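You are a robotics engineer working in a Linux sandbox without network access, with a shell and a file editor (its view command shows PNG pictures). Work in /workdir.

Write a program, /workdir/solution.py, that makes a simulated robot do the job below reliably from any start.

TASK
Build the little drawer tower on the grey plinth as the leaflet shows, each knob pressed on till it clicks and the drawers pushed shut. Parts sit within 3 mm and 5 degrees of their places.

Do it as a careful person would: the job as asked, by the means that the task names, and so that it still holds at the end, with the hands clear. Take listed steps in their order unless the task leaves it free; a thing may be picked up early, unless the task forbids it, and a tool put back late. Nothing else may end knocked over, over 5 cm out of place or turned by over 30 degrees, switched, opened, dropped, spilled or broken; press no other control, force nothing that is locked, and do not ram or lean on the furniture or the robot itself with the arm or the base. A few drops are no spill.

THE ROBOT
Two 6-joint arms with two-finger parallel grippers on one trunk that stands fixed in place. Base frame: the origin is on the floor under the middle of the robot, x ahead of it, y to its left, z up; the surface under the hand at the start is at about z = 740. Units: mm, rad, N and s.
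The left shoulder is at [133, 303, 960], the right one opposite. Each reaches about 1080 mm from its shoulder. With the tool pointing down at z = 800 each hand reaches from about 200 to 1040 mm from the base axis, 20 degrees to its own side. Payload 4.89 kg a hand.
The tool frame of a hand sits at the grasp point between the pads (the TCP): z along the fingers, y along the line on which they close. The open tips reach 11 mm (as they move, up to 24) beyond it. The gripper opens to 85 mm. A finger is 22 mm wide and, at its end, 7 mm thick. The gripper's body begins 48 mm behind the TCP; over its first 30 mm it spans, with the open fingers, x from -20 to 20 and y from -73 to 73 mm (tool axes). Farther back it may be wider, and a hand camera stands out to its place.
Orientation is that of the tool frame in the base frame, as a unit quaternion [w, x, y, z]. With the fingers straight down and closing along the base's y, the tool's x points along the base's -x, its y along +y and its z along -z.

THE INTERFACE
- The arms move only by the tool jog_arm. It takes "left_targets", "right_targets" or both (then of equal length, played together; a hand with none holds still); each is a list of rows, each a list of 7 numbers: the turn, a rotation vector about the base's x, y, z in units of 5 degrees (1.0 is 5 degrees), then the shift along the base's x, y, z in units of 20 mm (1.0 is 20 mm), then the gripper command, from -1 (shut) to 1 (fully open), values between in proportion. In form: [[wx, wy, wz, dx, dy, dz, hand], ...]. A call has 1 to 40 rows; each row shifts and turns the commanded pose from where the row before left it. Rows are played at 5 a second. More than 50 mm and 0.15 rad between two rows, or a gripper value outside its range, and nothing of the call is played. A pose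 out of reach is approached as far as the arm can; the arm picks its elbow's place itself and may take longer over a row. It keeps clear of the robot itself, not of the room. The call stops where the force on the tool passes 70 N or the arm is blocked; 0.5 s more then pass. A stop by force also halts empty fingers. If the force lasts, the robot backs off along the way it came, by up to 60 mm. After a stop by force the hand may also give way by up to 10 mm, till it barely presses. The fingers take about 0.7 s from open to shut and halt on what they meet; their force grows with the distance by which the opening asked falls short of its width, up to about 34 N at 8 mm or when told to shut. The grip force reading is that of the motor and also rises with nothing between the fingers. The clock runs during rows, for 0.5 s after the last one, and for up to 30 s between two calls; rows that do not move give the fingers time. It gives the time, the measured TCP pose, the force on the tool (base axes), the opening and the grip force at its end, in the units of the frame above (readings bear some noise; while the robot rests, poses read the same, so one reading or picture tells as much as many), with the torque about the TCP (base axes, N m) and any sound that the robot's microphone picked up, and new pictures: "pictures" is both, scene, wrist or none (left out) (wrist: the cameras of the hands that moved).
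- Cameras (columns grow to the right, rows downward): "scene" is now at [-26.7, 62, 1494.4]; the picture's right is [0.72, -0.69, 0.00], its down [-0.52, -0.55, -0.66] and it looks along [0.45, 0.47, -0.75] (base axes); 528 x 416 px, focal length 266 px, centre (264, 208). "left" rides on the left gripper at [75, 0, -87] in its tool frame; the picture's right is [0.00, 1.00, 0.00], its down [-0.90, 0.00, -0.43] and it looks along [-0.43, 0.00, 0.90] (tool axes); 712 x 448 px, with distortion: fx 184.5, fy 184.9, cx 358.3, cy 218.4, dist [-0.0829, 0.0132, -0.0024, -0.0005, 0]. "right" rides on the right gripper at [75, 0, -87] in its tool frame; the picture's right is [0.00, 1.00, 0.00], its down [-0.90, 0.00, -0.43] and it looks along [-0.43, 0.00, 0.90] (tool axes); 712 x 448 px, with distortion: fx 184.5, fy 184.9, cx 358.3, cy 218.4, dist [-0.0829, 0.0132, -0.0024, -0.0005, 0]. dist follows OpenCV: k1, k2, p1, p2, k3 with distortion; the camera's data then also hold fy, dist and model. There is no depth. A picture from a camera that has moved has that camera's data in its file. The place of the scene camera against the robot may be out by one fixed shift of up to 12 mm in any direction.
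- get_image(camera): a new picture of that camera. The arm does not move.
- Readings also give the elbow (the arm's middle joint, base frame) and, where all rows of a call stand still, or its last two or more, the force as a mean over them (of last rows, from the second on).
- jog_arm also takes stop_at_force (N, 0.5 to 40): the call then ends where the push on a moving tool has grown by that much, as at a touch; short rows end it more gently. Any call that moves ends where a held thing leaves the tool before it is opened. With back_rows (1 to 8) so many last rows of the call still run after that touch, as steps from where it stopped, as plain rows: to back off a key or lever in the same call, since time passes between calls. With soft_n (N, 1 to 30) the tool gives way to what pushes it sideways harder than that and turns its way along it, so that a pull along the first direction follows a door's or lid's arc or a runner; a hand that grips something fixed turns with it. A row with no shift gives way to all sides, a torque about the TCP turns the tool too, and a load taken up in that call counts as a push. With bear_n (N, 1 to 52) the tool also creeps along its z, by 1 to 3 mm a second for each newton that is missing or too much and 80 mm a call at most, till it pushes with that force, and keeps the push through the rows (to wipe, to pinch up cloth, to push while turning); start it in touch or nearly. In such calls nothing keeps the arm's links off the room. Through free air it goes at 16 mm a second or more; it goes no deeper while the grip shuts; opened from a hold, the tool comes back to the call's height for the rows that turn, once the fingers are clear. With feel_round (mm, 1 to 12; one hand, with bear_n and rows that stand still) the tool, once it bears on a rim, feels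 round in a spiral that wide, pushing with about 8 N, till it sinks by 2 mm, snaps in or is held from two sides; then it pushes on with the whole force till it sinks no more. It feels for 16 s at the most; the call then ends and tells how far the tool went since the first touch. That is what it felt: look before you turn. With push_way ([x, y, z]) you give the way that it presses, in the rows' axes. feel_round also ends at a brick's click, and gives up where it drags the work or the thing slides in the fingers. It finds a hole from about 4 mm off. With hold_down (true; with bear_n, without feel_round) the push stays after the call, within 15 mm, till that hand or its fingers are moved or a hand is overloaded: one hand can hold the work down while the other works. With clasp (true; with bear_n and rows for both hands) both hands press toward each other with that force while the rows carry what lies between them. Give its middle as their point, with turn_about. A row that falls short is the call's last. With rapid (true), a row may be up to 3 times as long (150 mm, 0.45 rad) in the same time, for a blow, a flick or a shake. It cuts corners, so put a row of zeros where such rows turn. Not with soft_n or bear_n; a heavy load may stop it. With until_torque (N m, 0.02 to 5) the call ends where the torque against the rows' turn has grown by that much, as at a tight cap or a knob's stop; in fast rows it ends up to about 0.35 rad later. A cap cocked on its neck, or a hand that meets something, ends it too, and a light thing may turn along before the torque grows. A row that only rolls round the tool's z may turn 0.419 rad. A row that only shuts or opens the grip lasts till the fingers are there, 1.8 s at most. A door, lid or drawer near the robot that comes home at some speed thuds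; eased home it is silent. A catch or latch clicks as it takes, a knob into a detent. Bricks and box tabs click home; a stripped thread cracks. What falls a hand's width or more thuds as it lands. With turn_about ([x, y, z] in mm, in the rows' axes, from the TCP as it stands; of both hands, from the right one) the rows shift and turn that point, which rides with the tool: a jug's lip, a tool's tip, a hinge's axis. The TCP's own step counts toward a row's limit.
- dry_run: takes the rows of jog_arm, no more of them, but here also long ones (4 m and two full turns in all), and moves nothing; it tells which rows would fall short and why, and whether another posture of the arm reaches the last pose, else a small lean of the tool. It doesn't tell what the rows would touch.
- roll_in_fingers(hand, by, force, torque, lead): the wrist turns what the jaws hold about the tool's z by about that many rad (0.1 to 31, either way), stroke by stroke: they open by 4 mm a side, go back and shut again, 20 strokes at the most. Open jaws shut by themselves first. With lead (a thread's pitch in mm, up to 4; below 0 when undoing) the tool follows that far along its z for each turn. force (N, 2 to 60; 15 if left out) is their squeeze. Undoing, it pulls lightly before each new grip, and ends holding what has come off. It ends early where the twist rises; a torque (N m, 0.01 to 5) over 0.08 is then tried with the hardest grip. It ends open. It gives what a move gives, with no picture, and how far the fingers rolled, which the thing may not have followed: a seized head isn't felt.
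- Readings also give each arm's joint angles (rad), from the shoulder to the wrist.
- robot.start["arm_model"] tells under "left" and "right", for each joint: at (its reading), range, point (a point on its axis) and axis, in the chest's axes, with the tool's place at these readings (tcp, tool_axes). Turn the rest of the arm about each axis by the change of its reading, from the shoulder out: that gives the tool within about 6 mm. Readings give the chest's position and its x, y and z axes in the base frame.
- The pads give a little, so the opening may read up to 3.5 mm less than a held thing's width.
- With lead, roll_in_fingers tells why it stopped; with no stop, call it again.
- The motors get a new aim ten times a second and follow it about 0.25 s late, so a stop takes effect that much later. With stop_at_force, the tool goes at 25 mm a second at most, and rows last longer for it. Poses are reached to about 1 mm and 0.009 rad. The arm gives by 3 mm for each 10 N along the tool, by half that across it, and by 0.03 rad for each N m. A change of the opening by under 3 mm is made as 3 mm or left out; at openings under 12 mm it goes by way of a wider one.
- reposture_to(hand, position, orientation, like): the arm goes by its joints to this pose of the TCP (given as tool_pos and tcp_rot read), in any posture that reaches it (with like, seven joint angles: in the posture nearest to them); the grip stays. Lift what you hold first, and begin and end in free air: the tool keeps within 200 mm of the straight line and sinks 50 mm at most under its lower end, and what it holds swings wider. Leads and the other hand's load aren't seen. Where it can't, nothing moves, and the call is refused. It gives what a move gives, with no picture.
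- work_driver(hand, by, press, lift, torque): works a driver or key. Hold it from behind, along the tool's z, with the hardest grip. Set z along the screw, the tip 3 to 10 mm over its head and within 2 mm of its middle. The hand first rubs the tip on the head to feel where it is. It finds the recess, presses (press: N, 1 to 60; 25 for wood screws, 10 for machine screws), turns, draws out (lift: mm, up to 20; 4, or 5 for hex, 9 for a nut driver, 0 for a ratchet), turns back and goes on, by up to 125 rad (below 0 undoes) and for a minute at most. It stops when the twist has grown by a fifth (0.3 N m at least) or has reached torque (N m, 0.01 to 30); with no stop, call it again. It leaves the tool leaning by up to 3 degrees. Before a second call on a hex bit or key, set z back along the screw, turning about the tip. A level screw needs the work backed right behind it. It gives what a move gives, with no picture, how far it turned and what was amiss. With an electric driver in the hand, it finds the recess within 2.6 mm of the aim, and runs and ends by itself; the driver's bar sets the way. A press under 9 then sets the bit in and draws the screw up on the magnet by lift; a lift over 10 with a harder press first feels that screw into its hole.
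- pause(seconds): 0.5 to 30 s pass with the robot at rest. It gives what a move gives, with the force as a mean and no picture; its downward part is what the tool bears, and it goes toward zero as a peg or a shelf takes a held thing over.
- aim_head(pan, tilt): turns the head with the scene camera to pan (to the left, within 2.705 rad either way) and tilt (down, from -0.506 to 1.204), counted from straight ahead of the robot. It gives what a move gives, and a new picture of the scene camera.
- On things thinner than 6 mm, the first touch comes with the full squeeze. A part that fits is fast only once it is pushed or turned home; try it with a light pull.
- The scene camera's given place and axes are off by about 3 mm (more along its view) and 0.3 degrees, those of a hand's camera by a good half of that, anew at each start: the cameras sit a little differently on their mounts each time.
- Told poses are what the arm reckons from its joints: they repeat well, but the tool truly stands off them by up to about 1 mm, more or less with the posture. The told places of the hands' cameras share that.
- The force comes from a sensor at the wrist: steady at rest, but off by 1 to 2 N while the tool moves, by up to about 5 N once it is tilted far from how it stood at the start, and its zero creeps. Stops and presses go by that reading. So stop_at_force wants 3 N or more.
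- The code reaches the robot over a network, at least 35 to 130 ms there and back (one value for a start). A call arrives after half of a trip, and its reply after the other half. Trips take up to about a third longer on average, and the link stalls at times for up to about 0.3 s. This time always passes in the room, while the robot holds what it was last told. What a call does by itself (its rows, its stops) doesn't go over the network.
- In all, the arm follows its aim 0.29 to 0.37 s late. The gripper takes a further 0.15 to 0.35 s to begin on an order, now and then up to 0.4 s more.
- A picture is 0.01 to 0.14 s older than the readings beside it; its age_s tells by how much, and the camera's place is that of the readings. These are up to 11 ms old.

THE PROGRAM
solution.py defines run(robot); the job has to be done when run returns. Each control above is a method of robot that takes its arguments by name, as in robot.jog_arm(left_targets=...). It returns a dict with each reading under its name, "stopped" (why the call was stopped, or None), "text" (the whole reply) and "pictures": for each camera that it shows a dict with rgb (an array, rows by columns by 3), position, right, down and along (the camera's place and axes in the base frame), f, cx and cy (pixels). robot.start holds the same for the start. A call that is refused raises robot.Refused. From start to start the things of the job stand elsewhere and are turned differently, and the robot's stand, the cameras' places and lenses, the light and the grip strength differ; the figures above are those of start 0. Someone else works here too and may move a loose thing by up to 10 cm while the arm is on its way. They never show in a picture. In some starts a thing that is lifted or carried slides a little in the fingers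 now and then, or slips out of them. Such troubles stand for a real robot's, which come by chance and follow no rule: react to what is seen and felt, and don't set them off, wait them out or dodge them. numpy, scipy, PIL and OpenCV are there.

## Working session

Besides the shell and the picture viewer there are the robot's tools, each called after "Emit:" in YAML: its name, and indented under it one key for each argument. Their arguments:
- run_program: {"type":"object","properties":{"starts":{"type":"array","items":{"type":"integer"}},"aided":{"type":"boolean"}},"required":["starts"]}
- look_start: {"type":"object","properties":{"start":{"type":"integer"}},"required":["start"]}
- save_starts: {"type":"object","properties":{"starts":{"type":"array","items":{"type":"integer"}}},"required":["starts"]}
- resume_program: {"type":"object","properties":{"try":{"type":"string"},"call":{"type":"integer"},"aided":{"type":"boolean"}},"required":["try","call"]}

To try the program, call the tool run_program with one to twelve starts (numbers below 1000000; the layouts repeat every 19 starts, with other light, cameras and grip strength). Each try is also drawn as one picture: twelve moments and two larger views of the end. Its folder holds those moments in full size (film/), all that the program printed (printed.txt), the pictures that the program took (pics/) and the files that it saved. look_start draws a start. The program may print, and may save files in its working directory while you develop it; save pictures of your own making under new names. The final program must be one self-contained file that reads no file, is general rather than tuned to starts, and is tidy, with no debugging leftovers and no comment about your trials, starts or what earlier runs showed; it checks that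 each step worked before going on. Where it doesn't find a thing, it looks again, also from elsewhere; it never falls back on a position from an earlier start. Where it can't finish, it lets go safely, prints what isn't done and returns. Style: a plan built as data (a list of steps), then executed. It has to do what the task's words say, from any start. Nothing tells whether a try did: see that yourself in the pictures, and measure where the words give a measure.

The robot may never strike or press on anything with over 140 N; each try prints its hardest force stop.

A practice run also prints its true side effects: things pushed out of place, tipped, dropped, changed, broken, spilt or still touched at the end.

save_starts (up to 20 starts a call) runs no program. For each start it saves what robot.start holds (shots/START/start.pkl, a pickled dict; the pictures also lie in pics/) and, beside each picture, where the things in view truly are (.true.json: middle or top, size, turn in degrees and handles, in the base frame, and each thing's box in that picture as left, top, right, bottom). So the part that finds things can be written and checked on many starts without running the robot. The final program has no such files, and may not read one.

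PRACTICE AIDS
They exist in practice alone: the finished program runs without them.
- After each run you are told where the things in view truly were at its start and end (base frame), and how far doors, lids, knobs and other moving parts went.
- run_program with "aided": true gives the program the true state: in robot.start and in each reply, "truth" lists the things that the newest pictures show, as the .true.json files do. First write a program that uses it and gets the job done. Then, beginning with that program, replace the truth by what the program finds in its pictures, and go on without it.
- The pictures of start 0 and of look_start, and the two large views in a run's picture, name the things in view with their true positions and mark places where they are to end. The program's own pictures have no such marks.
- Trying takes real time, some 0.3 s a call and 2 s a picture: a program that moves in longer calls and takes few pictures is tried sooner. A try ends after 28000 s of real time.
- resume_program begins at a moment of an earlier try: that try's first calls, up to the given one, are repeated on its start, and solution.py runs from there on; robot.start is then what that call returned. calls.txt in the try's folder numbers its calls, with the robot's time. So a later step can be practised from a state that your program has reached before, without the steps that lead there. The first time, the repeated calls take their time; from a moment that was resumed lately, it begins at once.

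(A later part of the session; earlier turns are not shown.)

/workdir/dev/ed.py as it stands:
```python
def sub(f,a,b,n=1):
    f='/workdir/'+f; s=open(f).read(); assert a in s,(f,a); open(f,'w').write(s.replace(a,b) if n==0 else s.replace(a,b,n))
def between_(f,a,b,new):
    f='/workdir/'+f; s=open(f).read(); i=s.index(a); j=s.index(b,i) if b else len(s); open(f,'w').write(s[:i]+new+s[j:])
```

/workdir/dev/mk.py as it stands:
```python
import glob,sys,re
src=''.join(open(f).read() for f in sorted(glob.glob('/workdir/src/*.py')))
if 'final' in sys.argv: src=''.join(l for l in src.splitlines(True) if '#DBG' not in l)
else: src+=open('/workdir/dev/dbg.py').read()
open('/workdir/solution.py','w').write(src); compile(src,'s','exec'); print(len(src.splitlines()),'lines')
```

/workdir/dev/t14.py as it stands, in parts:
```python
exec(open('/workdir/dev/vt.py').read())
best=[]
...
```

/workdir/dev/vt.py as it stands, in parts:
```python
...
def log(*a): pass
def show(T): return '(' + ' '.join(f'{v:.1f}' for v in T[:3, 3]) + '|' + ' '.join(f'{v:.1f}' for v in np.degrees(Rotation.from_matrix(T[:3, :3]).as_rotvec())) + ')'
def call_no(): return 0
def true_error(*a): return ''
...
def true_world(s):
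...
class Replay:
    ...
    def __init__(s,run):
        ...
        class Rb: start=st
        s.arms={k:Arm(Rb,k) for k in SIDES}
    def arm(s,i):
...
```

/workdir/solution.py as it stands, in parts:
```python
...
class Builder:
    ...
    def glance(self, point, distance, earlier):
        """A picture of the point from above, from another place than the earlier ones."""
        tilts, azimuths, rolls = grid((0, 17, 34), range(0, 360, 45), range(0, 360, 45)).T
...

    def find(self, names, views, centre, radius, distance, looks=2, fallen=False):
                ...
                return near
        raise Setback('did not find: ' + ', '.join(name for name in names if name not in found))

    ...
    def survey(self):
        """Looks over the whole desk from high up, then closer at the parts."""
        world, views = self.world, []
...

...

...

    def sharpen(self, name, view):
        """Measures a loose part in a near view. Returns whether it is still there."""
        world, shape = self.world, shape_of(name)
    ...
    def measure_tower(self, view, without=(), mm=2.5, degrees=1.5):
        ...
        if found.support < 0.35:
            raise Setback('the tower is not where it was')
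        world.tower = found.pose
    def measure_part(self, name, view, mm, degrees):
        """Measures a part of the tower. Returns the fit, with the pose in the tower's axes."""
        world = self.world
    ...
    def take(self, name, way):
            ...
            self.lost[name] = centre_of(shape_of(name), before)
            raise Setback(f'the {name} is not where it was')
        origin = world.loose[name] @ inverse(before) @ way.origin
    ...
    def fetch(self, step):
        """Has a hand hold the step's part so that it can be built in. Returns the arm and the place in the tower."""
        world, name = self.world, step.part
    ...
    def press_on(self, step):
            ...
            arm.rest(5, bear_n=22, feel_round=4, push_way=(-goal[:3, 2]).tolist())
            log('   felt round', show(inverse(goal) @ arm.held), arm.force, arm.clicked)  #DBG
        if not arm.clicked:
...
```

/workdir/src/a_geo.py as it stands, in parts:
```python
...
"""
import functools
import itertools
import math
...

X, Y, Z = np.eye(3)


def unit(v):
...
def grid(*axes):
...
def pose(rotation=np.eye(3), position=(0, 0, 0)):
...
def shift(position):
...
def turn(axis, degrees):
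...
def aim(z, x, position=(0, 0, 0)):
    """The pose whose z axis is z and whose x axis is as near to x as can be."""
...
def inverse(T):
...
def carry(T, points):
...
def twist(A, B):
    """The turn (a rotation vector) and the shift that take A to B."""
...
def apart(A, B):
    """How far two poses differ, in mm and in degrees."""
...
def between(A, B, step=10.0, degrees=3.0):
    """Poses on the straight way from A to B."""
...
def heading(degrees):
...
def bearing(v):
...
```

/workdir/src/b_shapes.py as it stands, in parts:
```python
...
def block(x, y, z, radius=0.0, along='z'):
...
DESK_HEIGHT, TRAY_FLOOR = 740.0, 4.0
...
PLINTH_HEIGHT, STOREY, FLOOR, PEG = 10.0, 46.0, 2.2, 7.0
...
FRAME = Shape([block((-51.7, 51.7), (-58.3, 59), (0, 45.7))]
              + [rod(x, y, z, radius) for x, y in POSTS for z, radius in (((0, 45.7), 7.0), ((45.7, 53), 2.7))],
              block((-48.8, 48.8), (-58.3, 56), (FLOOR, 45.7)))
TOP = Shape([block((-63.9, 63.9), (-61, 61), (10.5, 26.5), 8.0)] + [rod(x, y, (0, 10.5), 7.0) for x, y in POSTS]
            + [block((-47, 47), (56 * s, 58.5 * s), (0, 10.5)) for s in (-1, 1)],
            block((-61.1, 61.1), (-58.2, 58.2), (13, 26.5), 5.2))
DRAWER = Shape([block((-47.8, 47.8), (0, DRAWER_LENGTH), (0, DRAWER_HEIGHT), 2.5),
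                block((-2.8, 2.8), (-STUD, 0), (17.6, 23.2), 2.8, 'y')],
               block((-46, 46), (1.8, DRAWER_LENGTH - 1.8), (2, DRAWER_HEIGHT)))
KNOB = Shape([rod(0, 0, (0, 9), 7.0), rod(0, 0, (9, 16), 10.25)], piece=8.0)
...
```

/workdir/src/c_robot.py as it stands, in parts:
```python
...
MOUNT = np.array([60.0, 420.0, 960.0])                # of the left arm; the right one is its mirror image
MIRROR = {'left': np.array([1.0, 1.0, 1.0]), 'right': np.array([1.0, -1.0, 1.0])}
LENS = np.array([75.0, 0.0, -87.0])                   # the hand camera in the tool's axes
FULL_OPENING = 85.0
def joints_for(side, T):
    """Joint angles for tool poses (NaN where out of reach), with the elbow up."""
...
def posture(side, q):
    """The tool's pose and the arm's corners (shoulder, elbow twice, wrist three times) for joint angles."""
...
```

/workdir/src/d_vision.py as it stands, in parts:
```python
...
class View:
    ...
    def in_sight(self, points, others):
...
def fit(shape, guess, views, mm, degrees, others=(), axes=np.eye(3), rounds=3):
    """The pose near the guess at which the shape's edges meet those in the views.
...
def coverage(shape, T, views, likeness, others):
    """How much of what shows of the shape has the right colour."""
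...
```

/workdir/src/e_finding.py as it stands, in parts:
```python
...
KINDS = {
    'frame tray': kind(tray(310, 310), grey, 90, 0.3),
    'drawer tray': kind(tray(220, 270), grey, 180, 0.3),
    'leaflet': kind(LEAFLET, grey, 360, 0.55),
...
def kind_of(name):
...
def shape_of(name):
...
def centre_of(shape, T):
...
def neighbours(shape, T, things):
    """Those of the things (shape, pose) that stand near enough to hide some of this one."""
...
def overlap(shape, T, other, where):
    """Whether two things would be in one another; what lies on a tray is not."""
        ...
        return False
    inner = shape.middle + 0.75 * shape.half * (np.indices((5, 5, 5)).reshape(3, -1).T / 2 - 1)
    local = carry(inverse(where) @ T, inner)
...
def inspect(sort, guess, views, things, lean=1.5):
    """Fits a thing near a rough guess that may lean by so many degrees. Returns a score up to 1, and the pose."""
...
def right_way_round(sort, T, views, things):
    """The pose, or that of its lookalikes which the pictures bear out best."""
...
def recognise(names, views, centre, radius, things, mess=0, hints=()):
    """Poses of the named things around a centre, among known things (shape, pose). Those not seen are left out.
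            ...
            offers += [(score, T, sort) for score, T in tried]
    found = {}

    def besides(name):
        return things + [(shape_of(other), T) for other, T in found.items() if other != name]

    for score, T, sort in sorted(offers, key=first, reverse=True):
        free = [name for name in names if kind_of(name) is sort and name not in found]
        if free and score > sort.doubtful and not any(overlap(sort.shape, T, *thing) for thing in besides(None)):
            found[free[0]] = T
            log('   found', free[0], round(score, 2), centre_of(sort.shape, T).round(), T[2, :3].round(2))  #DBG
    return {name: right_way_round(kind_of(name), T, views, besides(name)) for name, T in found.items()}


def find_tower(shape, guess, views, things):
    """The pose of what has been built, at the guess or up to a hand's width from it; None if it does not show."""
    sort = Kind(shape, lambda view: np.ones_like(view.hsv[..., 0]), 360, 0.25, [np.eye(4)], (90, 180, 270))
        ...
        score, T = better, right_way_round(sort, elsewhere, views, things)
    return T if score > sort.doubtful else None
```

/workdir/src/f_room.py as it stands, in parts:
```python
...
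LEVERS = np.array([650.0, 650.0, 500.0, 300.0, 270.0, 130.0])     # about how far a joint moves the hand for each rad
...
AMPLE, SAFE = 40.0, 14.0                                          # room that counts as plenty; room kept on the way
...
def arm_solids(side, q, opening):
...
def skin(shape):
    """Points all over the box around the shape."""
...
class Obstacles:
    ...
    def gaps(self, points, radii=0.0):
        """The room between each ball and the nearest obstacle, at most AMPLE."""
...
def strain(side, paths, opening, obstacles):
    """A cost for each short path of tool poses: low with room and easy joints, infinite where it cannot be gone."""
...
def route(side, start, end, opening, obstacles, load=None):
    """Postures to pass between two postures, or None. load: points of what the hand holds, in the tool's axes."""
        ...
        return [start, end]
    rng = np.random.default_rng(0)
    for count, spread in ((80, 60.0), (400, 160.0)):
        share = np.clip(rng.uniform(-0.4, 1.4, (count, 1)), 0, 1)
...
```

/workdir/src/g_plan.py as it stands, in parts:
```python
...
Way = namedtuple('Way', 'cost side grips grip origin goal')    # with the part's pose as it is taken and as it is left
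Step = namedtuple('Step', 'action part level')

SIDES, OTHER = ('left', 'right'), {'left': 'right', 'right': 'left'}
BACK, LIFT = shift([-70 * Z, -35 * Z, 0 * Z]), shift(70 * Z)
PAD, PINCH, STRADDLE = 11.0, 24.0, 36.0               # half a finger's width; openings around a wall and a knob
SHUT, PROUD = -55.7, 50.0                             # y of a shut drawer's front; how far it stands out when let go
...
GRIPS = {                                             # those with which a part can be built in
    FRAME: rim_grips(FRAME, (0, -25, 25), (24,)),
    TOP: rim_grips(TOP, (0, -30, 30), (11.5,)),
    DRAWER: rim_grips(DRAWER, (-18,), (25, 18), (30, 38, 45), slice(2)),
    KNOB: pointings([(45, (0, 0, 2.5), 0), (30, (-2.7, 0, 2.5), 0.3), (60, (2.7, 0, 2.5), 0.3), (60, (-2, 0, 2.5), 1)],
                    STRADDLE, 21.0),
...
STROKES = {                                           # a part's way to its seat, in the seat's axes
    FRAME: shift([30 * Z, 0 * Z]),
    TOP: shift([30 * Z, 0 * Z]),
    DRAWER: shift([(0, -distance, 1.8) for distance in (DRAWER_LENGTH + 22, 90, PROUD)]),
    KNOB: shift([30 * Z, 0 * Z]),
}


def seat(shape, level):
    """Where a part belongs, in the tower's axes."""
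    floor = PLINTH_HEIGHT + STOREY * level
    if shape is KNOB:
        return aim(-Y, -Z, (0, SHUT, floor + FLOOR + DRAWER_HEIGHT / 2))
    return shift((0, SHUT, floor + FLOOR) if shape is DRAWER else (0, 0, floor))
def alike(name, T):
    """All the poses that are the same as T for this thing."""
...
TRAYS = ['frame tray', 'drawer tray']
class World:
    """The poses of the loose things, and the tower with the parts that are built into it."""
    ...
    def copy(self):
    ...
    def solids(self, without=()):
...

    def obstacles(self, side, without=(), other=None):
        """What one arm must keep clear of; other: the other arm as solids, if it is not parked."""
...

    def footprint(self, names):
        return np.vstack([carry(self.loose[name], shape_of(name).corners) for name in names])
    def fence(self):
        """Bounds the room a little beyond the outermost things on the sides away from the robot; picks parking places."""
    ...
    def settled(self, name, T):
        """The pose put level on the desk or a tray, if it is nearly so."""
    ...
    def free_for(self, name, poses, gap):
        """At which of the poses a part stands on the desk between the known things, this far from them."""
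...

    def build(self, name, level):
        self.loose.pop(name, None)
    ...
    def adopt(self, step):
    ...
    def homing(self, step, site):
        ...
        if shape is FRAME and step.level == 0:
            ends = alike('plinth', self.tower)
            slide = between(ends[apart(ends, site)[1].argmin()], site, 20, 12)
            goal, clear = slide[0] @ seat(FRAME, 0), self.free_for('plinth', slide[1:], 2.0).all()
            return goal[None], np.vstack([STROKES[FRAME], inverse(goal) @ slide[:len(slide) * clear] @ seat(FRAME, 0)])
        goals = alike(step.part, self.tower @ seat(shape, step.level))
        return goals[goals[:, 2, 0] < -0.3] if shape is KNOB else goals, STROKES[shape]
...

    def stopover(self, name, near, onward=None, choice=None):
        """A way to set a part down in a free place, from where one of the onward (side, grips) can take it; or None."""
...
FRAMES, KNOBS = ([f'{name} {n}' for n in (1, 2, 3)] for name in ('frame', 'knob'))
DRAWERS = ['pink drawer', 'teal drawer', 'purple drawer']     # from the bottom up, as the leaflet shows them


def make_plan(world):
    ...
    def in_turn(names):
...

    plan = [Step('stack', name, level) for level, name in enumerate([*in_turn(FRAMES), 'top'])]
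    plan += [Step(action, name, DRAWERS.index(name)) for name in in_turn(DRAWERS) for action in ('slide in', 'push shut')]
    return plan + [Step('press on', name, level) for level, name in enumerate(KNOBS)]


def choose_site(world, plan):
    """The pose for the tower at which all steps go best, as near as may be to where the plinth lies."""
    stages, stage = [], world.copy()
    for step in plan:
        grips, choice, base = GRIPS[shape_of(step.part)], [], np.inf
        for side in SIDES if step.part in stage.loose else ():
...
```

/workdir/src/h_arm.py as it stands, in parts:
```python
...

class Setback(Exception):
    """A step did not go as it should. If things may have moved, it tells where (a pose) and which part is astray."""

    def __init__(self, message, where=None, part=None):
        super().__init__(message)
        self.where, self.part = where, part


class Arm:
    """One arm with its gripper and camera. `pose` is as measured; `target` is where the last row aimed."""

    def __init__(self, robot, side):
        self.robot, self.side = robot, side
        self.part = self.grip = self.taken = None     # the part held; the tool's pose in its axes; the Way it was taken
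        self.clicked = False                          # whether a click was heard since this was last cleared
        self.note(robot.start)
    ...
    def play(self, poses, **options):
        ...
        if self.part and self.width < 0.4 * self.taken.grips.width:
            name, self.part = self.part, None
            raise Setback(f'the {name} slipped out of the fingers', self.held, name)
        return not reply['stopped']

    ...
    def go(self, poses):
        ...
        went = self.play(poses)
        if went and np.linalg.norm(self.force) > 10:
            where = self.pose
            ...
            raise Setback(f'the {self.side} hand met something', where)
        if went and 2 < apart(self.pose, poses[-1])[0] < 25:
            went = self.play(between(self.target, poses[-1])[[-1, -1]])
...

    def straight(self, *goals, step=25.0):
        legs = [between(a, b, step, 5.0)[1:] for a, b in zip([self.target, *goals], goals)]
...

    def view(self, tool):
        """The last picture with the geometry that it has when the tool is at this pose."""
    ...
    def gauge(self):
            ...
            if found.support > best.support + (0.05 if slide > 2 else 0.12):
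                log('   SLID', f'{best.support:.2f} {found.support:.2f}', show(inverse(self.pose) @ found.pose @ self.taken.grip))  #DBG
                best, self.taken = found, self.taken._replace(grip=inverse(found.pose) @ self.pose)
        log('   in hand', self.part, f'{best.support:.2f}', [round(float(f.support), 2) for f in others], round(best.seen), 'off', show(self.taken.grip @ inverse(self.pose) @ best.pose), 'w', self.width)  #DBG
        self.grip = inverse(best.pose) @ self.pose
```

```bash
cd /workdir && cat > src/i_build.py <<'E'


# ---------------------------------------------------------------- getting about and looking

SURVEY = [('left', (450, 600), 10), ('left', (720, 330), 15), ('left', (620, 120), 15),
          ('right', (560, -250), 10), ('right', (680, 20), 15)]   # side, place of the hand, its tilt outward
OVERHEAD = 1100.0                                     # a height for the hand that is above all things
AHEAD = np.array([720.0, 320.0, DESK_HEIGHT])         # the middle of what the arms can reach


class Scout:
    """Moves the arms clear of all things, and keeps the world up to date with what their cameras show."""

    def __init__(self, robot):
        self.doubts = {}                              # what has to be looked at again, with its last known pose
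        self.arms = {side: Arm(robot, side, self.doubts) for side in SIDES}
        self.world = World()
        self.unseen = []                              # room that is not known to be free
        self.busy = SIDES[0]                          # the side whose arm worked last
        self.tries = 0                                # how often the present step has gone wrong

    def obstacles(self, arm):
        return Obstacles(self.world.solids() + self.arms[OTHER[arm.side]].solids() + self.unseen)

    def travel(self, arm, goal, opening=None):
        load = carry(inverse(arm.grip), skin(shape_of(arm.part))) if arm.part else None
        if opening is not None and opening < arm.opening - 1:
            arm.shut_to(opening)
        end = joints_for(arm.side, goal)
        widest = max(arm.width, opening or 0)
        path = np.isfinite(end).all() and route(arm.side, arm.joints, end, widest, self.obstacles(arm), load)
        if not path:
            raise Setback(f'there is no free way for the {arm.side} hand')
        if opening is not None and opening > arm.opening + 1:
            arm.opening = opening
        arm.follow(path)

    def park(self, side):
        arm, goal = self.arms[side], posture(side, self.world.parked[side])[0]
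        if apart(arm.target, goal)[0] > 5:
            self.travel(arm, goal)

    def use(self, side):
        self.park(OTHER[side])
        self.busy = side
        return self.arms[side]

    def whim(self, count):
        """Random costs that grow with the tries, so that what went wrong is not done in just the same way again."""
        return CHANCE.random(count) * min(self.tries, 4) / 4

    def glance(self, point, distance, earlier):
        """A picture of the point from above, from another place than the earlier ones."""
        tilts, azimuths, rolls = grid((0, 17, 34), range(0, 360, 45), range(0, 360, 45)).T
        rays = heading(azimuths) * heading(tilts)[:, 1:2] - Z * heading(tilts)[:, :1]
        eyes = point - distance * rays
        tools = aim(rays, heading(rolls), eyes) @ turn(Y, 8) @ shift(-LENS)
        sameness = sum(3 * np.exp(-np.sum((eyes - view.eye) ** 2, 1) / (0.55 * distance) ** 2) for view in earlier)
        offers = []
        for side, arm in self.arms.items():
            obstacles = self.world.obstacles(side, more=self.unseen)
            costs = strain(side, tools[:, None], arm.width, obstacles) + sameness + tilts / 60 + self.whim(len(tools))
            costs += np.linalg.norm(np.nan_to_num(joints_for(side, tools) - arm.joints) * LEVERS, axis=1) / 900
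            if arm.part:
                load = carry(tools @ inverse(arm.grip), skin(shape_of(arm.part)))
                costs += np.where(obstacles.gaps(load).min(1) < SAFE, np.inf, 2)
            offers.append((costs.min(), arm, tools[costs.argmin()]))
        cost, arm, tool = min(offers, key=first)
        if cost == np.inf:
            return []
        self.travel(self.use(arm.side), tool)
        return [arm.look()]

    def find(self, names, views, centre, radius, distance, looks, hints=()):
        """Finds loose things around a centre, looking from other places while some are missing. Returns the views.

        Things for which there are hints have gone astray, and may lie in any way.
        """
        world, near, middle = self.world, [], np.append(centre[:2], DESK_HEIGHT + 30)
        for attempt in range(4):
            for aside in heading(CHANCE.uniform(0, 360) + 120 * np.arange(3 if attempt else looks)):
                near += self.glance(middle + aside * radius * attempt / 4, distance, near)
            mess = min(1 + attempt, 2) if hints else attempt // 3
            found = recognise(names, views + near, centre, radius * (1 + attempt / 3), world.things(names), mess, hints)
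            if len(found) == len(names):
                break
        world.loose.update(found)
        for name in found:
            self.doubts.pop(name, None)
        return views + near

    def survey(self):
        """Looks over the whole desk from high up, then closer at the parts."""
        world, views = World(), []
        self.world, self.unseen = world, [block((420, 2000), (-1500, 1800), (0, OVERHEAD - 70))]
        for arm in self.arms.values():
            arm.straight(shift((OVERHEAD - arm.target[2, 3]) * Z) @ arm.target)
            world.parked[arm.side] = joints_for(arm.side, aim(-Z, -X, (450, 480, OVERHEAD) * MIRROR[arm.side]))
        for side, place, tilt in SURVEY:
            place = np.append(place + 40 * self.whim(2), OVERHEAD)
            self.travel(self.use(side), aim(-Z, MOUNT * MIRROR[side] - place, place) @ turn(Y, -tilt))
            views.append(self.arms[side].look())

        def seek(names, centre, *search):
            views[:] = self.find(names, views, centre, *search)
            missing = [name for name in names if name not in world.loose and name not in KNOBS]
            if missing:
                raise Setback('did not find: ' + ', '.join(missing))

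        seek(DRAWERS, AHEAD - 150 * Y, 480, 450, 0)
        seek(['drawer tray'], world.middle(DRAWERS), 160, 450, 0)
        seek(['frame tray'], AHEAD + 200 * Y, 480, 450, 0)
        seek(['plinth'], world.middle(TRAYS), 200, 450, 0)
        seek(['leaflet'], world.middle(['plinth']), 520, 450, 0)
        world.fence()
        self.unseen = [block((230, 2000), (-1500, 1800), (0, DESK_HEIGHT + 135))]
        seek(DRAWERS + KNOBS, world.middle(['drawer tray']), 270, 290, 3)
        seek(['plinth'], world.middle(['plinth']), 60, 240, 1)
        seek(FRAMES + ['top'], world.middle(['frame tray']), 220, 270, 3)
        self.unseen = []
        self.doubts.clear()
        self.doubts.update({name: world.loose['drawer tray'] for name in KNOBS if name not in world.loose})
        world.tower = world.settled('plinth', world.loose.pop('plinth'))
        world.built['plinth'] = np.eye(4)

    def look_over(self, place):
        """Sees what has moved around a place, and looks for the parts there that are astray."""
        world, doubts, views = self.world, self.doubts, []

        def near(T):
            return np.linalg.norm(T[:2, 3] - place[:2, 3]) < 220

        for _ in range(3):
            views += self.glance(np.append(place[:2, 3], DESK_HEIGHT + 30), 300, views)
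        if not views:
            raise Setback('there is no place to look from')
        if near(world.tower):
            T = find_tower(world.stack(), world.tower, views, world.things([*world.built, *doubts]))
            world.tower = aim(Z, T[:3, 0], (*T[:2, 3], world.tower[2, 3]))
        for name in PARTS:
            if name in world.loose and name not in doubts and near(world.loose[name]):
                score, T = inspect(kind_of(name), world.loose[name], views, world.things([name, *doubts]))
                log('   still there?', name, round(score, 2), show(inverse(world.loose[name]) @ T))  #DBG
                (world.loose if score > kind_of(name).doubtful + 0.08 else doubts)[name] = T
        for name in [name for name in doubts if name not in PARTS and near(doubts[name])]:
            del doubts[name]
        astray = [name for name in doubts if near(doubts[name])]
        if astray:
            hints = [(name, T) for name in astray for T in (doubts[name], world.on_tower(name, doubts[name]))]
            self.find(astray, views, place[:3, 3], 170 + 10 * self.tries, 300, 0, hints)
        for name in astray: log('  refound', name, *((show(world.loose[name]), true_error(name, world.loose[name])) if name not in doubts else ['NO']))  #DBG

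    def sharpen(self, name, view):
        """Measures a loose part in a near view."""
        world, shape = self.world, shape_of(name)
        others = neighbours(shape, world.loose[name], world.things([name]))
        found = fit(shape, world.loose[name], [view], (3, 3, 1.5), (1.5, 1.5, 2.5), others)
        level = world.settled(name, found.pose)
        if level is not found.pose:
            found = fit(shape, level, [view], (1, 1, 0.4), (0.2, 0.2, 1), others)
        log('   sharpen', name, f'{found.support:.2f}', round(found.seen), 'change', show(inverse(world.loose[name]) @ found.pose), true_error(name, found.pose))  #DBG
        if found.support < 0.47 - 0.02 * self.tries:
            raise Setback(f'the {name} is not where it was')
        world.loose[name] = found.pose

    def measure_tower(self, view, without=(), mm=2.5):
        """Measures where the tower stands, by all its parts but those named. Returns how far it has gone back."""
        world, shape = self.world, self.world.stack(without)
        others = neighbours(shape, world.tower, world.things(set(world.built) - set(without)))
        upright = aim(Z, world.tower[:3, 0], world.tower[:3, 3])
        found, wide = (fit(shape, upright, [view], (off, off, 0.8), (0.15, 0.15, min(0.6 * off, 4)), others)
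                       for off in (mm, 9))
        log('   tower', f'{found.support:.2f} {wide.support:.2f}', round(found.seen), 'change', show(inverse(world.tower) @ found.pose), show(inverse(world.tower) @ wide.pose) if wide.support > found.support + 0.04 else '', true_error('plinth', found.pose))  #DBG
        if wide.support > found.support + 0.04 and apart(wide.pose, found.pose)[0] > 2:
            found = wide
        change = (inverse(world.tower) @ found.pose)[:3, 3]
        if found.support < 0.42 - 0.015 * self.tries or np.linalg.norm(change) > 12:
            self.doubts['tower'] = world.tower
            raise Setback('the tower is not where it was')
        world.tower = found.pose
        return change[1]

    def measure_part(self, name, view, mm, degrees):
        """Measures a part of the tower. Returns the fit, with the pose in the tower's axes."""
        world = self.world
        found = fit(shape_of(name), world.tower @ world.built[name], [view], mm, degrees, world.things([name]),
                    world.tower[:3, :3])
        log('   check', name, f'{found.support:.2f}', round(found.seen), show(inverse(world.tower @ world.built[name]) @ found.pose), found.spread.round(2))  #DBG
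        return found._replace(pose=inverse(world.tower) @ found.pose)

    def in_place(self, name, view):
        """Whether a view shows a part in the tower where it should be."""
        world, sort = self.world, kind_of(name)
        self.measure_tower(view, [name] * (len(world.built) > 2))
        sought, allowed = PLAY[sort.shape]
        found = self.measure_part(name, view, *sought)
        colour = coverage(sort.shape, world.tower @ found.pose, [view], sort.likeness, world.things([name]))
        log('   colour', round(colour, 2))  #DBG
        return (found.support * min(colour / 0.6, 1) > 0.4
                and np.all(np.less(apart(found.pose, world.built[name]), allowed)))

    def vantage(self, arm, home, step):
        """A picture from that pose around the home pose from which the place of the step shows best."""
        world, obstacles = self.world, self.obstacles(arm)
        if step.action == 'stack':
            points = carry(world.tower @ seat(FRAME, step.level), grid((-56, -25, 25, 56), (-52, 0, 52), (4,)))
        else:
            points = carry(world.tower @ seat(DRAWER, step.level), grid((-52, -26, 0, 26, 52), (-5,), (-2, 20, 42)))
        choices = grid(range(-110, 111, 55), range(-110, 111, 55), (0, 45, 90), (0, 20, -20))
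        offsets, yaws = choices[:, :3] @ world.tower[:3, :3].T, choices[:, 3]
        goals = shift(home[:3, 3] + offsets) @ turn(Z, yaws) @ pose(home[:3, :3])
        costs = strain(arm.side, goals[:, None], arm.width, obstacles) / 10 + self.whim(len(goals)) / 4
        costs += np.linalg.norm(offsets, axis=1) / 700 + np.abs(yaws) / 250
        if arm.part:
            costs[obstacles.gaps(carry(goals @ inverse(arm.grip), skin(shape_of(arm.part)))).min(1) < 10] = np.inf
        things = world.things()
        for k in np.flatnonzero(np.isfinite(costs)):
            view = arm.view(goals[k])
            nearness = np.minimum(150 / np.linalg.norm(points - view.eye, axis=1), 1.1)
            costs[k] -= np.mean(view.in_sight(points, things) * nearness)
        if costs.min() == np.inf:
            raise Setback('there is no place to look from')
        log('   vantage', round(costs.min(), 2), choices[costs.argmin()], '#', call_no())  #DBG
        self.travel(arm, goals[costs.argmin()])
        return arm.look()


# ---------------------------------------------------------------- doing the job

TRIES = 14
NUDGES = 1.3 * np.array([(0, 0), (0, 1), (0, -1), (0, 0), (1, 0), (-1, 0), (0, 0), (0, 2), (0, -2)])    # aims, in turn


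class Builder(Scout):
    """Carries the steps out."""

    def __init__(self, robot):
        super().__init__(robot)
        self.plan, self.site = [], None               # the steps; the pose that the tower is to have
        self.holder = None                            # the arm that holds the tower down
        self.misses = 0                               # how often the present part has failed to go in

    def persist(self, action, *arguments):
        """Does something, and again after each setback. Returns whether it came to an end."""
        self.misses = 0
        for self.tries in range(TRIES):
            try:
                action(*arguments)
                return True
            except Setback as setback:
                log('SETBACK', call_no(), setback)  #DBG
                print(f'Setback: {setback}.')
        return False

    def carry_out(self, step):
        """Does a step if those that it builds on are done. Returns whether it is done; the hands are then empty."""
        log('STEP', *step, '#', call_no())  #DBG
        done = step.needs in self.world.built and self.persist(self.attempt, step)
        self.persist(self.let_go)
        return done

    def attempt(self, step):
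        world, name, before = self.world, step.part, self.world.tower
        self.stop_holding()
        if name in self.doubts and name in world.built:
            world.loose[name] = world.tower @ world.built.pop(name)
        for doubt in (name, 'tower', 'hand'):
            if doubt in self.doubts:
                self.look_over(self.doubts[doubt])
        if name in self.doubts:
            raise Setback(f'the {name} is not to be seen')
        if len(world.built) == 1 and (self.site is None or apart(before, world.tower)[0] > 10):
            self.site = choose_site(world, self.plan)
            log('site', show(inverse(world.tower) @ self.site), DBG)  #DBG
        if not (name in world.loose and world.adopt(step)):
            getattr(self, step.action.replace(' ', '_'))(step)

    # ---- taking and leaving parts

    def carrier(self):
        return next((arm for arm in self.arms.values() if arm.part), None)

    def take(self, name, way):
        arm, world = self.use(way.side), self.world
        log('  take', name, way.side, round(way.cost, 2), 'grip', show(way.grip), '#', call_no())  #DBG
        self.travel(arm, way.origin @ way.grip @ BACK[0], way.grips.opening)
        before = self.doubts[name] = world.loose[name]
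        self.sharpen(name, arm.look())
        goal = world.loose[name] @ inverse(before) @ way.origin @ way.grip
        arm.straight(goal @ BACK[0], goal @ BACK[1])
        if arm.feel(goal, 4.0, 5.0) < 3:
            arm.grasp(name, way, goal)
        if not arm.part:
            arm.straight(arm.target @ BACK[0])
            raise Setback(f'the fingers did not get hold of the {name}')
        del world.loose[name], self.doubts[name]
        arm.straight(LIFT @ arm.target)
        arm.look()
        return arm

    def set_down(self, arm, goal):
        name = arm.part
        self.travel(arm, shift(40 * Z) @ goal @ arm.grip)
        arm.look()
        arm.straight(shift(30 * Z) @ goal @ arm.grip)
        arm.feel(shift(-5 * Z) @ goal @ arm.grip, 3.5, 3.0)
        self.world.loose[name] = self.world.settled(name, arm.held)
        arm.release()

    def let_go(self):
        """Takes the hand off the tower, and sets down what is held: in a free place, or else right below."""
        self.stop_holding()
        arm = self.carrier()
        if arm:
            way = self.world.stopover(arm.part, arm.pose[:3, 3], choice=arm.hold())
            if way and self.tries < TRIES / 2:
                self.set_down(self.use(arm.side), way.goal)
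            else:
                arm.feel(shift((DESK_HEIGHT - arm.target[2, 3]) * Z) @ arm.target, 3.5)
                self.world.loose[arm.part] = arm.held
                arm.release()

    def withdraw(self):
        for side in (self.busy, OTHER[self.busy]):
            self.park(side)

    def fetch(self, step):
        """Has a hand hold the step's part so that it can be built in. Returns the arm and the place in the tower."""
        world, name = self.world, step.part
        for _ in range(4):
            arm, (goals, stroke) = self.carrier(), world.homing(step, self.site)
            choice = arm and self.use(arm.side).hold()
            ways = world.ways(name, goals, stroke, choice)
            ways = world.with_hold(ways) if step.action == 'press on' else ways
            if ways and (not arm or arm.sure):
                way = ways[(self.tries - self.misses) // 3 % len(ways)]
                return arm or self.take(name, way), inverse(world.tower) @ way.goal
            onward = [(side, world.placings(name, side, GRIPS[shape_of(name)], goals, stroke)[0]) for side in SIDES]
            way = world.stopover(name, world.tower[:3, 3], onward, choice)
            log('  stopover', way and (way.side, round(way.cost, 1), show(way.goal)))  #DBG
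            if way is None:
                break
            self.set_down(arm or self.take(name, way), way.goal)
        self.doubts['tower'] = world.tower
        raise Setback(f'there is no way to bring the {name} to the tower')

    # ---- working at the tower

    @contextlib.contextmanager
    def closing_in(self, arm):
        """Begins with a look at the part in the hand. After a setback the hand backs off to where it began."""
        start, view = arm.target, arm.look()
        if not arm.sure:
            raise Setback(f'the {arm.part} does not lie right in the fingers')
        try:
            yield view
        except Setback:
            arm.straight(start if arm.part else arm.target @ BACK[0], step=10.0)
            raise

    def miss(self, arm, patience):
        """The setback of a part that has failed to go in. Now and then it has the tower looked over, or a new grip."""
        self.misses += 1
        arm.sure &= self.misses % patience > 0
        if self.misses % 3 == 0:
            self.doubts['tower'] = self.world.tower
        return Setback(f'the {arm.part} did not go into its place')

    def finish(self, arm, step, offset=np.eye(4)):
        """Lets go of a part in the tower and makes sure that it stays there."""
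        world, name = self.world, step.part
        world.build(name, step.level)
        world.built[name] = offset @ world.built[name]
        self.doubts[name] = world.tower @ world.built[name]
        arm.release()
        view = arm.look()
        self.stop_holding()
        if not (self.in_place(name, view) or self.in_place(name, self.vantage(arm, arm.target, step))):
            raise Setback(f'the {name} is not in its place')
        del self.doubts[name]

    def hold_down(self, holder, cost, tool):
        if cost == np.inf:
            raise Setback('there is no way to hold the tower down')
        spot = self.world.tower @ seat(TOP, 3)
        self.travel(holder, spot @ shift(30 * Z) @ tool, 0.0)
        self.holder = holder
        if holder.feel(spot @ shift(-5 * Z) @ tool, 5.0) > 12:
            raise Setback('the hand stopped short of the top')
        holder.rest(5, bear_n=35, hold_down=True, push_way=[0, 0, -1])
        log('   hold', show(inverse(spot @ tool) @ holder.pose), holder.force)  #DBG

    def stop_holding(self):
        holder, self.holder = self.holder, None
        if holder:
            holder.straight(shift(45 * Z) @ holder.target, step=8.0)

    # ---- the steps

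    def stack(self, step):
        """Sets a frame or the top on the pegs below it. With the first frame, the plinth is slid to the site."""
        world = self.world
        arm, place = self.fetch(step)
        self.measure_tower(self.vantage(arm, shift(35 * Z) @ world.tower @ place @ arm.grip, step))
        goal = world.tower @ place @ shift([*NUDGES[self.misses % len(NUDGES)], 0])
        self.travel(arm, shift(26 * Z) @ goal @ arm.grip)
        with self.closing_in(arm):
            for height in (15, 10):
                arm.straight(shift(height * Z) @ goal @ arm.grip)
            log('   hover', show(inverse(goal) @ arm.held))  #DBG
            arm.feel(shift(-4 * Z) @ goal @ arm.grip, 5.0, 2.0)
            log('   seated', show(inverse(goal) @ arm.held), arm.force)  #DBG
            if abs(arm.held[2, 3] - goal[2, 3]) > 2.8:
                raise self.miss(arm, 6)
            if step.level == 0:
                world.tower = world.tower @ place @ inverse(seat(FRAME, 0))
                site = aim(Z, self.site[:3, 0], (*self.site[:2, 3], world.tower[2, 3]))
                if sum(apart(world.tower, site)) > 6 and world.free_lane(site):
                    self.doubts['tower'] = site
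                    arm.go(between(world.tower, site, 6, 2)[1:] @ inverse(world.tower) @ arm.target)
                    world.tower = self.doubts.pop('tower')
        self.finish(arm, step)

    def slide_in(self, step):
        """Slides a drawer into its bay as far as the fingers allow. The tower gives way easily, so it is watched."""
        world = self.world
        arm, place = self.fetch(step)
        self.measure_tower(self.vantage(arm, world.tower @ place @ STROKES[DRAWER][0] @ arm.grip, step))
        across, up = NUDGES[self.misses % len(NUDGES)]
        start = world.tower @ place @ shift((across, 0, up)) @ STROKES[DRAWER][0]
        self.travel(arm, start @ arm.grip)
        with self.closing_in(arm) as view:
            log('   before', self.world.copy() and Scout.measure_tower(type('S', (), dict(world=world.copy(), tries=99, doubts={}))(), view))  #DBG
            for way in (8, 14):
                arm.straight(start @ shift(way * Y) @ arm.grip)
            log('   ready', show(inverse(start) @ arm.held))  #DBG
            if arm.feel(shift(16 * start[:3, 1]) @ arm.target, 3.0, 2.0) > 5 or self.measure_tower(arm.look()) > 5:
                raise self.miss(arm, 6)
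            out = (inverse(arm.held) @ world.tower @ place)[1, 3]
            left = arm.feel(shift((out - PROUD) * start[:3, 1]) @ arm.target, 5.0)
            log('   in', round(left, 1), show(inverse(world.tower @ place) @ arm.held), arm.force)  #DBG
            if left > 12:
                raise self.miss(arm, 6)
        self.finish(arm, step, shift(-(PROUD + left) * Y))

    def push_shut(self, step):
        """Pushes a drawer with the fingertips on both sides of its stud, unless it is known to be shut, and looks."""
        world, name = self.world, step.part
        offers = [(*world.push(side, step), side) for side in SIDES]
        cost, tool, side = min(offers, key=lambda offer: offer[0] + (offer[2] != self.busy))
        if cost == np.inf:
            raise Setback(f'there is no way to push the {name}')
        arm, face = self.use(side), world.tower @ seat(KNOB, step.level)
        if world.built[name][1, 3] < SHUT:
            self.travel(arm, face @ shift(world.standing_out(name) * Z) @ tool, STRADDLE)
            left = arm.feel(face @ shift(-1.0 * Z) @ tool, 5.0)
            log('   pushed', round(left, 1), arm.force)  #DBG
            world.built[name][1, 3] = SHUT - max(left - 2, 0)
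            arm.straight(face @ shift((45 + left) * Z) @ tool)
        view = self.vantage(arm, face @ shift(45 * Z) @ tool, step)
        self.measure_tower(view, [name])
        found = self.measure_part(name, view, (0.7, 4, 0.05), 0.3)
        if found.support < 0.42 - 0.015 * self.tries or SHUT - found.pose[1, 3] > 2.8 + 0.2 * self.tries:
            world.built[name][1, 3] = min(found.pose[1, 3], SHUT - 1)
            raise Setback(f'the {name} is not shut')
        world.build(name, step.level)

    def press_on(self, step):
        """Presses a knob onto a drawer's stud till it clicks, while the other hand holds the tower down."""
        world, drawer = self.world, step.needs
        arm, place = self.fetch(step)
        self.measure_tower(self.vantage(arm, world.tower @ place @ shift(40 * Z) @ arm.grip, step))
        self.travel(arm, world.tower @ place @ shift(40 * Z) @ arm.grip)
        self.hold_down(self.arms[OTHER[arm.side]], *world.hold(arm.side, world.tower @ place @ arm.grip))
        arm.straight(world.tower @ place @ shift(28 * Z) @ arm.grip)
        with self.closing_in(arm) as view:
            self.measure_tower(view, (), 1.0)
            found = self.measure_part(drawer, view, (0.7, 0.5, 0.5), 0.3)
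            goal = world.tower @ found.pose @ inverse(world.built[drawer]) @ place
            for distance in (16, 11):
                arm.straight(goal @ shift(distance * Z) @ arm.grip)
            log('   ready', show(inverse(goal) @ arm.held))  #DBG
            arm.clicked = False
            arm.feel(goal @ shift(-9 * Z) @ arm.grip, 18.0, 1.5)
            log('   pressed', show(inverse(goal) @ arm.held), arm.force, arm.clicked)  #DBG
            if not arm.clicked:
                arm.rest(5, bear_n=22, feel_round=4, push_way=(-goal[:3, 2]).tolist())
                log('   felt round', show(inverse(goal) @ arm.held), arm.force, arm.clicked)  #DBG
            if not arm.clicked:
                pressed = arm.target
                arm.straight(shift(20 * goal[:3, 2]) @ pressed, step=5.0)
                if SHUT - self.measure_part(drawer, arm.look(), (0.7, 12, 0.5), 0.3).pose[1, 3] < 8:
                    raise self.miss(arm, 2)
                arm.feel(shift(-14 * goal[:3, 2]) @ pressed, 28.0, 1.5)     # the drawer came along: the knob is half on
        self.finish(arm, step)


def run(robot):
    builder = Builder(robot)
    if not builder.persist(builder.survey):
        print('Not done: nothing is built, as not all the things were found.')
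        return
    for name, T in builder.world.loose.items(): log('  ', name, true_error(name, T))  #DBG
    builder.plan = make_plan(builder.world)
    undone = [step for step in builder.plan if not builder.carry_out(step)]
    builder.persist(builder.withdraw)
    for step in dict.fromkeys(undone):
        print(f'Not done: {step.action} the {step.part}.')
E
cd dev && python - <<'E'
from ed import *
sub('src/a_geo.py','import functools\n','import contextlib\nimport functools\n')
sub('src/a_geo.py','X, Y, Z = np.eye(3)\n','X, Y, Z = np.eye(3)\nCHANCE = np.random.default_rng(0)\n')
sub('src/f_room.py','    rng = np.random.default_rng(0)\n','')
sub('src/f_room.py','rng.','CHANCE.',0)
# arm
between_('src/h_arm.py','class Setback','        self.clicked = False','''class Setback(Exception):
    """Something did not go as it should."""


class Arm:
    """One arm with its gripper and camera. `pose` is as measured; `target` is where the last row aimed."""

    def __init__(self, robot, side, doubts):
        self.robot, self.side = robot, side
        self.doubts = doubts                          # where it notes a part that slips out, or a touch by the hand
        self.part = self.grip = self.taken = None     # the part held; the tool's pose in its axes; the Way of taking it
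        self.sure = True                              # whether that grip can be trusted
''')
sub('src/h_arm.py','''            name, self.part = self.part, None
            raise Setback(f'the {name} slipped out of the fingers', self.held, name)''','''            name, self.part = self.part, None
            self.doubts[name] = self.held
            raise Setback(f'the {name} slipped out of the fingers')''')
between_('src/h_arm.py','        if went and np.linalg.norm(self.force) > 10:','        if went and 2 <','''        if not went or np.linalg.norm(self.force) > 10:
            self.doubts['hand'] = self.pose
            row = apart(way, self.pose)[0].argmin()
            earlier = np.flatnonzero(apart(way[:row], self.pose)[0] > 30) if row else []
            self.play(between(self.target, way[max(earlier, default=0)])[1:])
            raise Setback(f'the {self.side} hand was stopped on its way')
''')
between_('src/h_arm.py','        if went and 2 <','    def straight','''        if 2 < apart(self.pose, poses[-1])[0] < 25:
            self.play(between(self.target, poses[-1])[[-1, -1]])
        mm, degrees = apart(self.pose, poses[-1])
        if mm > 4 or degrees > 2:
            raise Setback(f'the {self.side} hand did not arrive')

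''')
sub('src/h_arm.py','''    def view(self, tool):''','''    def grasp(self, name, way, goal):
        """Shuts the fingers on a part, and opens them again unless both the width and a picture bear the grip out."""
        self.shut_to(0.0)
        off, width = inverse(goal) @ self.pose, way.grips.width
        log('   width', self.width, 'at', show(off))  #DBG
        if max(width - 4, width / 2) < self.width < width + 3:
            grip = way.grip @ shift(off[:3, 3] * (1, 0, 1)) @ turn(Y, math.degrees(twist(np.eye(4), off)[0][1]))
            self.part, self.taken, self.sure = name, way._replace(grip=grip), True
            self.look()
        if not (self.part and self.sure):
            self.part = None
            self.shut_to(way.grips.opening)

    def release(self):
        """Opens the fingers and draws them back."""
        self.part = None
        self.shut_to(self.taken.grips.opening)
        self.straight(self.target @ BACK[0], step=15.0)

    def hold(self):
        """The present grip as the only choice for the planner."""
        return [(self.side, self.taken.grips._replace(poses=self.grip[None], costs=np.zeros(1)))]

    def view(self, tool):''')
sub('src/h_arm.py','''        self.grip = inverse(best.pose) @ self.pose
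''','''        self.grip, self.sure = inverse(best.pose) @ self.pose, self.sure and best.support > 0.4
''')
# plan
sub('src/g_plan.py',"Step = namedtuple('Step', 'action part level')","Step = namedtuple('Step', 'action part level needs')           # needs: the part that must be in the tower before")
sub('src/g_plan.py','''    KNOB: shift([30 * Z, 0 * Z]),
}
''','''    KNOB: shift([30 * Z, 0 * Z]),
}
PLAY = {                                              # mm and degrees: how far from its place a part is sought, and may be
    FRAME: (((1, 1, 2.5), (2, 2, 1)), (3, 2.5)),
    TOP: (((1, 1, 2.5), (2, 2, 1)), (3, 2.5)),
    DRAWER: (((1, 5, 2), (3, 1, 1)), (15, 8)),
    KNOB: ((1.5, 1), (4, 5)),
}
''')
between_('src/g_plan.py','    def obstacles(self, side','    def footprint','''    def obstacles(self, side, without=(), other=None, more=()):
        """What one arm must keep clear of; other: the other arm as solids, if it is not parked."""
        other = other or arm_solids(OTHER[side], self.parked[OTHER[side]], FULL_OPENING)
        return Obstacles([*self.solids(without), *other, *more])

    def middle(self, names):
        return np.mean([centre_of(shape_of(name), self.loose[name]) for name in names], 0)

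''')
sub('src/g_plan.py','''    def build(self, name, level):''','''    def free_lane(self, site):
        """Whether the plinth can be slid from where it is to the site, whichever way round."""
        return self.free_for('plinth', between(self.nearest_end(site), site, 20, 12)[1:], 2.0).all()

    def nearest_end(self, site):
        ends = alike('plinth', self.tower)
        return ends[apart(ends, site)[1].argmin()]

    def on_tower(self, name, T):
        """The pose lowered to the height of the tower's pegs."""
        summit = carry(self.tower, self.stack().corners)[:, 2].max() - PEG / 2
        return shift((summit - carry(T, shape_of(name).corners)[:, 2].min()) * Z) @ T

    def build(self, name, level):''')
between_('src/g_plan.py',"            ends = alike('plinth', self.tower)\n            slide","        goals = alike(step.part",'''            slide = between(self.nearest_end(site), site, 20, 12) @ seat(FRAME, 0)
            return slide[:1], np.vstack([STROKES[FRAME], inverse(slide[0]) @ slide[:len(slide) * self.free_lane(site)]])
''')
sub('src/g_plan.py',"as the leaflet shows them\n","as the leaflet shows them\nPARTS = [*FRAMES, 'top', *DRAWERS, *KNOBS]\n")
between_('src/g_plan.py',"    plan = [Step('stack'","def choose_site",'''    storeys, drawers = ['plinth', *in_turn(FRAMES), 'top'], [(name, DRAWERS.index(name)) for name in in_turn(DRAWERS)]
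    plan = [Step('stack', name, level, storeys[level]) for level, name in enumerate(storeys[1:])]
    for name, level in drawers:
        plan += [Step('slide in', name, level, 'top'), Step('push shut', name, level, name)]
    plan += [Step('press on', name, level, DRAWERS[level]) for level, name in enumerate(KNOBS)]
    return plan + [Step('push shut', name, level, name) for name, level in drawers]


''')
sub('src/g_plan.py',"    for step in plan:\n        grips, choice","    for step in dict.fromkeys(plan):\n        grips, choice")
# finding
sub('src/e_finding.py',"inner = shape.middle + 0.75 * shape.half","inner = shape.middle + 0.7 * shape.half")
between_('src/e_finding.py',"    found = {}\n","def find_tower",'''    found = {}
    for score, T, sort in sorted(offers, key=first, reverse=True):
        free = [name for name in names if kind_of(name) is sort and name not in found]
        rivals = [thing for thing in things if thing[0] is sort.shape] + [(shape_of(n), at) for n, at in found.items()]
        if free and score > sort.doubtful and not any(overlap(sort.shape, T, *rival) for rival in rivals):
            found[free[0]] = T
            log('   found', free[0], round(score, 2), centre_of(sort.shape, T).round(), T[2, :3].round(2))  #DBG
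    return {name: right_way_round(kind_of(name), T, views,
                                  things + [(shape_of(n), at) for n, at in found.items() if n != name])
            for name, T in found.items()}


''')
sub('src/e_finding.py','''at the guess or up to a hand's width from it; None if it does not show."""''','''up to a hand's width from the guess; the guess itself if nothing shows."""''')
sub('src/e_finding.py',"return T if score > sort.doubtful else None","return T if score > sort.doubtful else guess")
sub('dev/vt.py','Arm(Rb,k)','Arm(Rb,k,{})')
E
cd .. && cat > dev/t5.py <<'E'
exec(open('/workdir/dev/vt.py').read())
for s in eval(sys.argv[1]):
    t0=time.time(); w=true_world(s); plan=make_plan(w)
    site=choose_site(w,plan)
    d,a=apart(site,w.tower); t1=time.time(); o=[]
    for st in plan:
        if st.action!='push shut':
            g=w.homing(st,site); ways=w.ways(st.part,*g)
            if not ways:
                onward=[(side,w.placings(st.part,side,GRIPS[shape_of(st.part)],*g)[0]) for side in SIDES]
                y=w.stopover(st.part,w.tower[:3,3],onward)
                o.append(f'{st.part[:2]} STOP '+(f'{y.cost:.1f} {y.side} o{y.grips.opening} {y.goal[:2,3].round()}' if y else 'NONE'))
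                if y: w.loose[st.part]=y.goal; ways=w.ways(st.part,*g)
            if st.action=='press on': ways=w.with_hold(ways)
            o.append(f'{st.part[:2]}{ways[0].side[0].upper()}{ways[0].cost:.1f}' if ways else 'XXX')
        w.tower=site; w.build(st.part,st.level)
    import resource
    print(s,f'{t1-t0:.0f}+{time.time()-t1:.0f}s {resource.getrusage(0).ru_maxrss//1024}MB',f"cost {DBG['least']:.1f} move {d:.0f}/{min(a,180-a):.0f} front",round(bearing(-site[:3,1])),' '.join(o),flush=True)
E
(python dev/t5.py "range(0,19,2)" > /tmp/a.txt 2>&1 &  python dev/t5.py "range(1,19,2)" > /tmp/b.txt 2>&1; wait); cat /tmp/a.txt /tmp/b.txt
```

```text
0 67+2s 123MB cost 7.2 move 40/24 front -82 frL0.0 frL0.0 frL0.0 toL0.0 teL0.9 piL1.0 puL1.0 knR1.1 knR0.7 knR0.7
2 22+6s 126MB cost 4.6 move 0/12 front 123 frL0.0 frL0.1 frL0.1 toL0.4 te STOP 1.3 right o58.0 [792. -73.] teR0.8 piR1.1 puL0.9 knL0.5 knL0.8 knL0.6
4 41+1s 126MB cost 7.3 move 40/24 front 127 frL0.1 frL0.1 frL0.1 toL0.0 teL1.0 piL1.1 puL1.0 knL1.3 knL1.3 knL1.3
6 26+2s 126MB cost 5.4 move 40/24 front 162 frL0.0 frL0.1 frL0.2 toL0.8 teR1.0 piR1.4 puL1.1 knR0.7 knR0.7 knR0.6
8 55+4s 129MB cost 7.4 move 40/12 front -148 frL0.2 frL0.3 frL0.6 toL0.9 te STOP 1.6 right o58.0 [752. 100.] teL0.9 piR0.8 puR0.9 knR0.5 knR0.8 knR0.5
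10 25+2s 129MB cost 4.3 move 0/0 front 144 frL0.0 frL0.0 frL0.3 toL0.3 teR1.4 piR1.2 puR1.3 knL0.5 knL0.5 knL0.6
12 27+2s 129MB cost 4.2 move 0/12 front -130 frL0.2 frL0.2 frL0.3 toL0.6 teR0.8 piR0.8 puR0.9 knR0.6 knR0.5 knR0.6
14 18+5s 132MB cost 3.9 move 0/0 front -122 frL0.1 frL0.1 frL0.2 toL0.6 te STOP 1.3 left o58.0 [812. 221.] teL0.9 piR0.8 puR1.0 knR0.7 knR0.6 knR0.5
16 90+1s 132MB cost 8.9 move 40/24 front -81 frL0.0 frL0.0 frL0.0 toL0.0 teL1.7 piL1.0 puL1.0 knR1.5 knR1.0 knR0.8
18 23+5s 132MB cost 4.2 move 0/0 front 134 frL0.0 frL0.1 frL0.1 toL0.6 te STOP 2.0 left o58.0 [945. 281.] teL0.7 piR1.1 puR1.2 knL0.5 knL0.6 knL0.6
1 53+2s 123MB cost 4.8 move 40/24 front -107 frL0.0 frL0.0 frL0.1 toL0.0 teR0.8 piR0.8 puR0.9 knR0.5 knR0.6 knR0.7
3 28+4s 129MB cost 5.6 move 40/24 front -137 frL0.2 frL0.2 frL0.4 toL0.9 te STOP 1.3 right o58.0 [715. 125.] teL0.8 piR0.8 puR0.9 knR0.6 knR0.5 knR0.6
5 76+2s 129MB cost 8.9 move 40/84 front -62 frL0.1 frL0.1 frL0.0 toL0.0 teL1.0 piL1.0 puL1.0 knR0.9 knR0.7 knR0.7
7 18+5s 129MB cost 4.7 move 40/12 front -129 frL0.1 frL0.1 frL0.2 toL0.4 te STOP 1.2 left o58.0 [808. 196.] teL0.8 piR0.9 puR0.9 knR0.6 knR0.5 knR0.5
9 68+2s 129MB cost 8.6 move 57/36 front -96 frL0.0 frL0.0 frL0.0 toL0.0 teL2.6 piL1.0 puL1.0 knR0.8 knR0.6 knR0.7
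11 71+2s 129MB cost 6.8 move 0/72 front 122 frL0.1 frL0.1 frL0.3 toL0.7 teL2.7 piR1.1 puR1.3 knL0.6 knL0.6 knL0.5
13 18+2s 129MB cost 4.8 move 0/24 front 128 frL0.1 frL0.1 frL0.2 toL0.6 piR1.4 puR1.2 teL0.7 knL0.5 knL0.7 knL0.7
15 45+2s 129MB cost 4.8 move 0/0 front 151 frL0.1 frL0.1 frL0.2 toL0.7 teR0.9 piR1.6 puR1.1 knL0.5 knL0.7 knR0.9
17 25+2s 129MB cost 4.7 move 0/12 front -100 frL0.0 frL0.1 frL0.2 toL0.6 teR0.9 piR0.9 puR1.0 knR0.6 knR0.7 knR0.5
```

```bash
cd /workdir && python dev/mk.py && python -m pyflakes solution.py 2>/dev/null | head
```

```text
2021 lines
```

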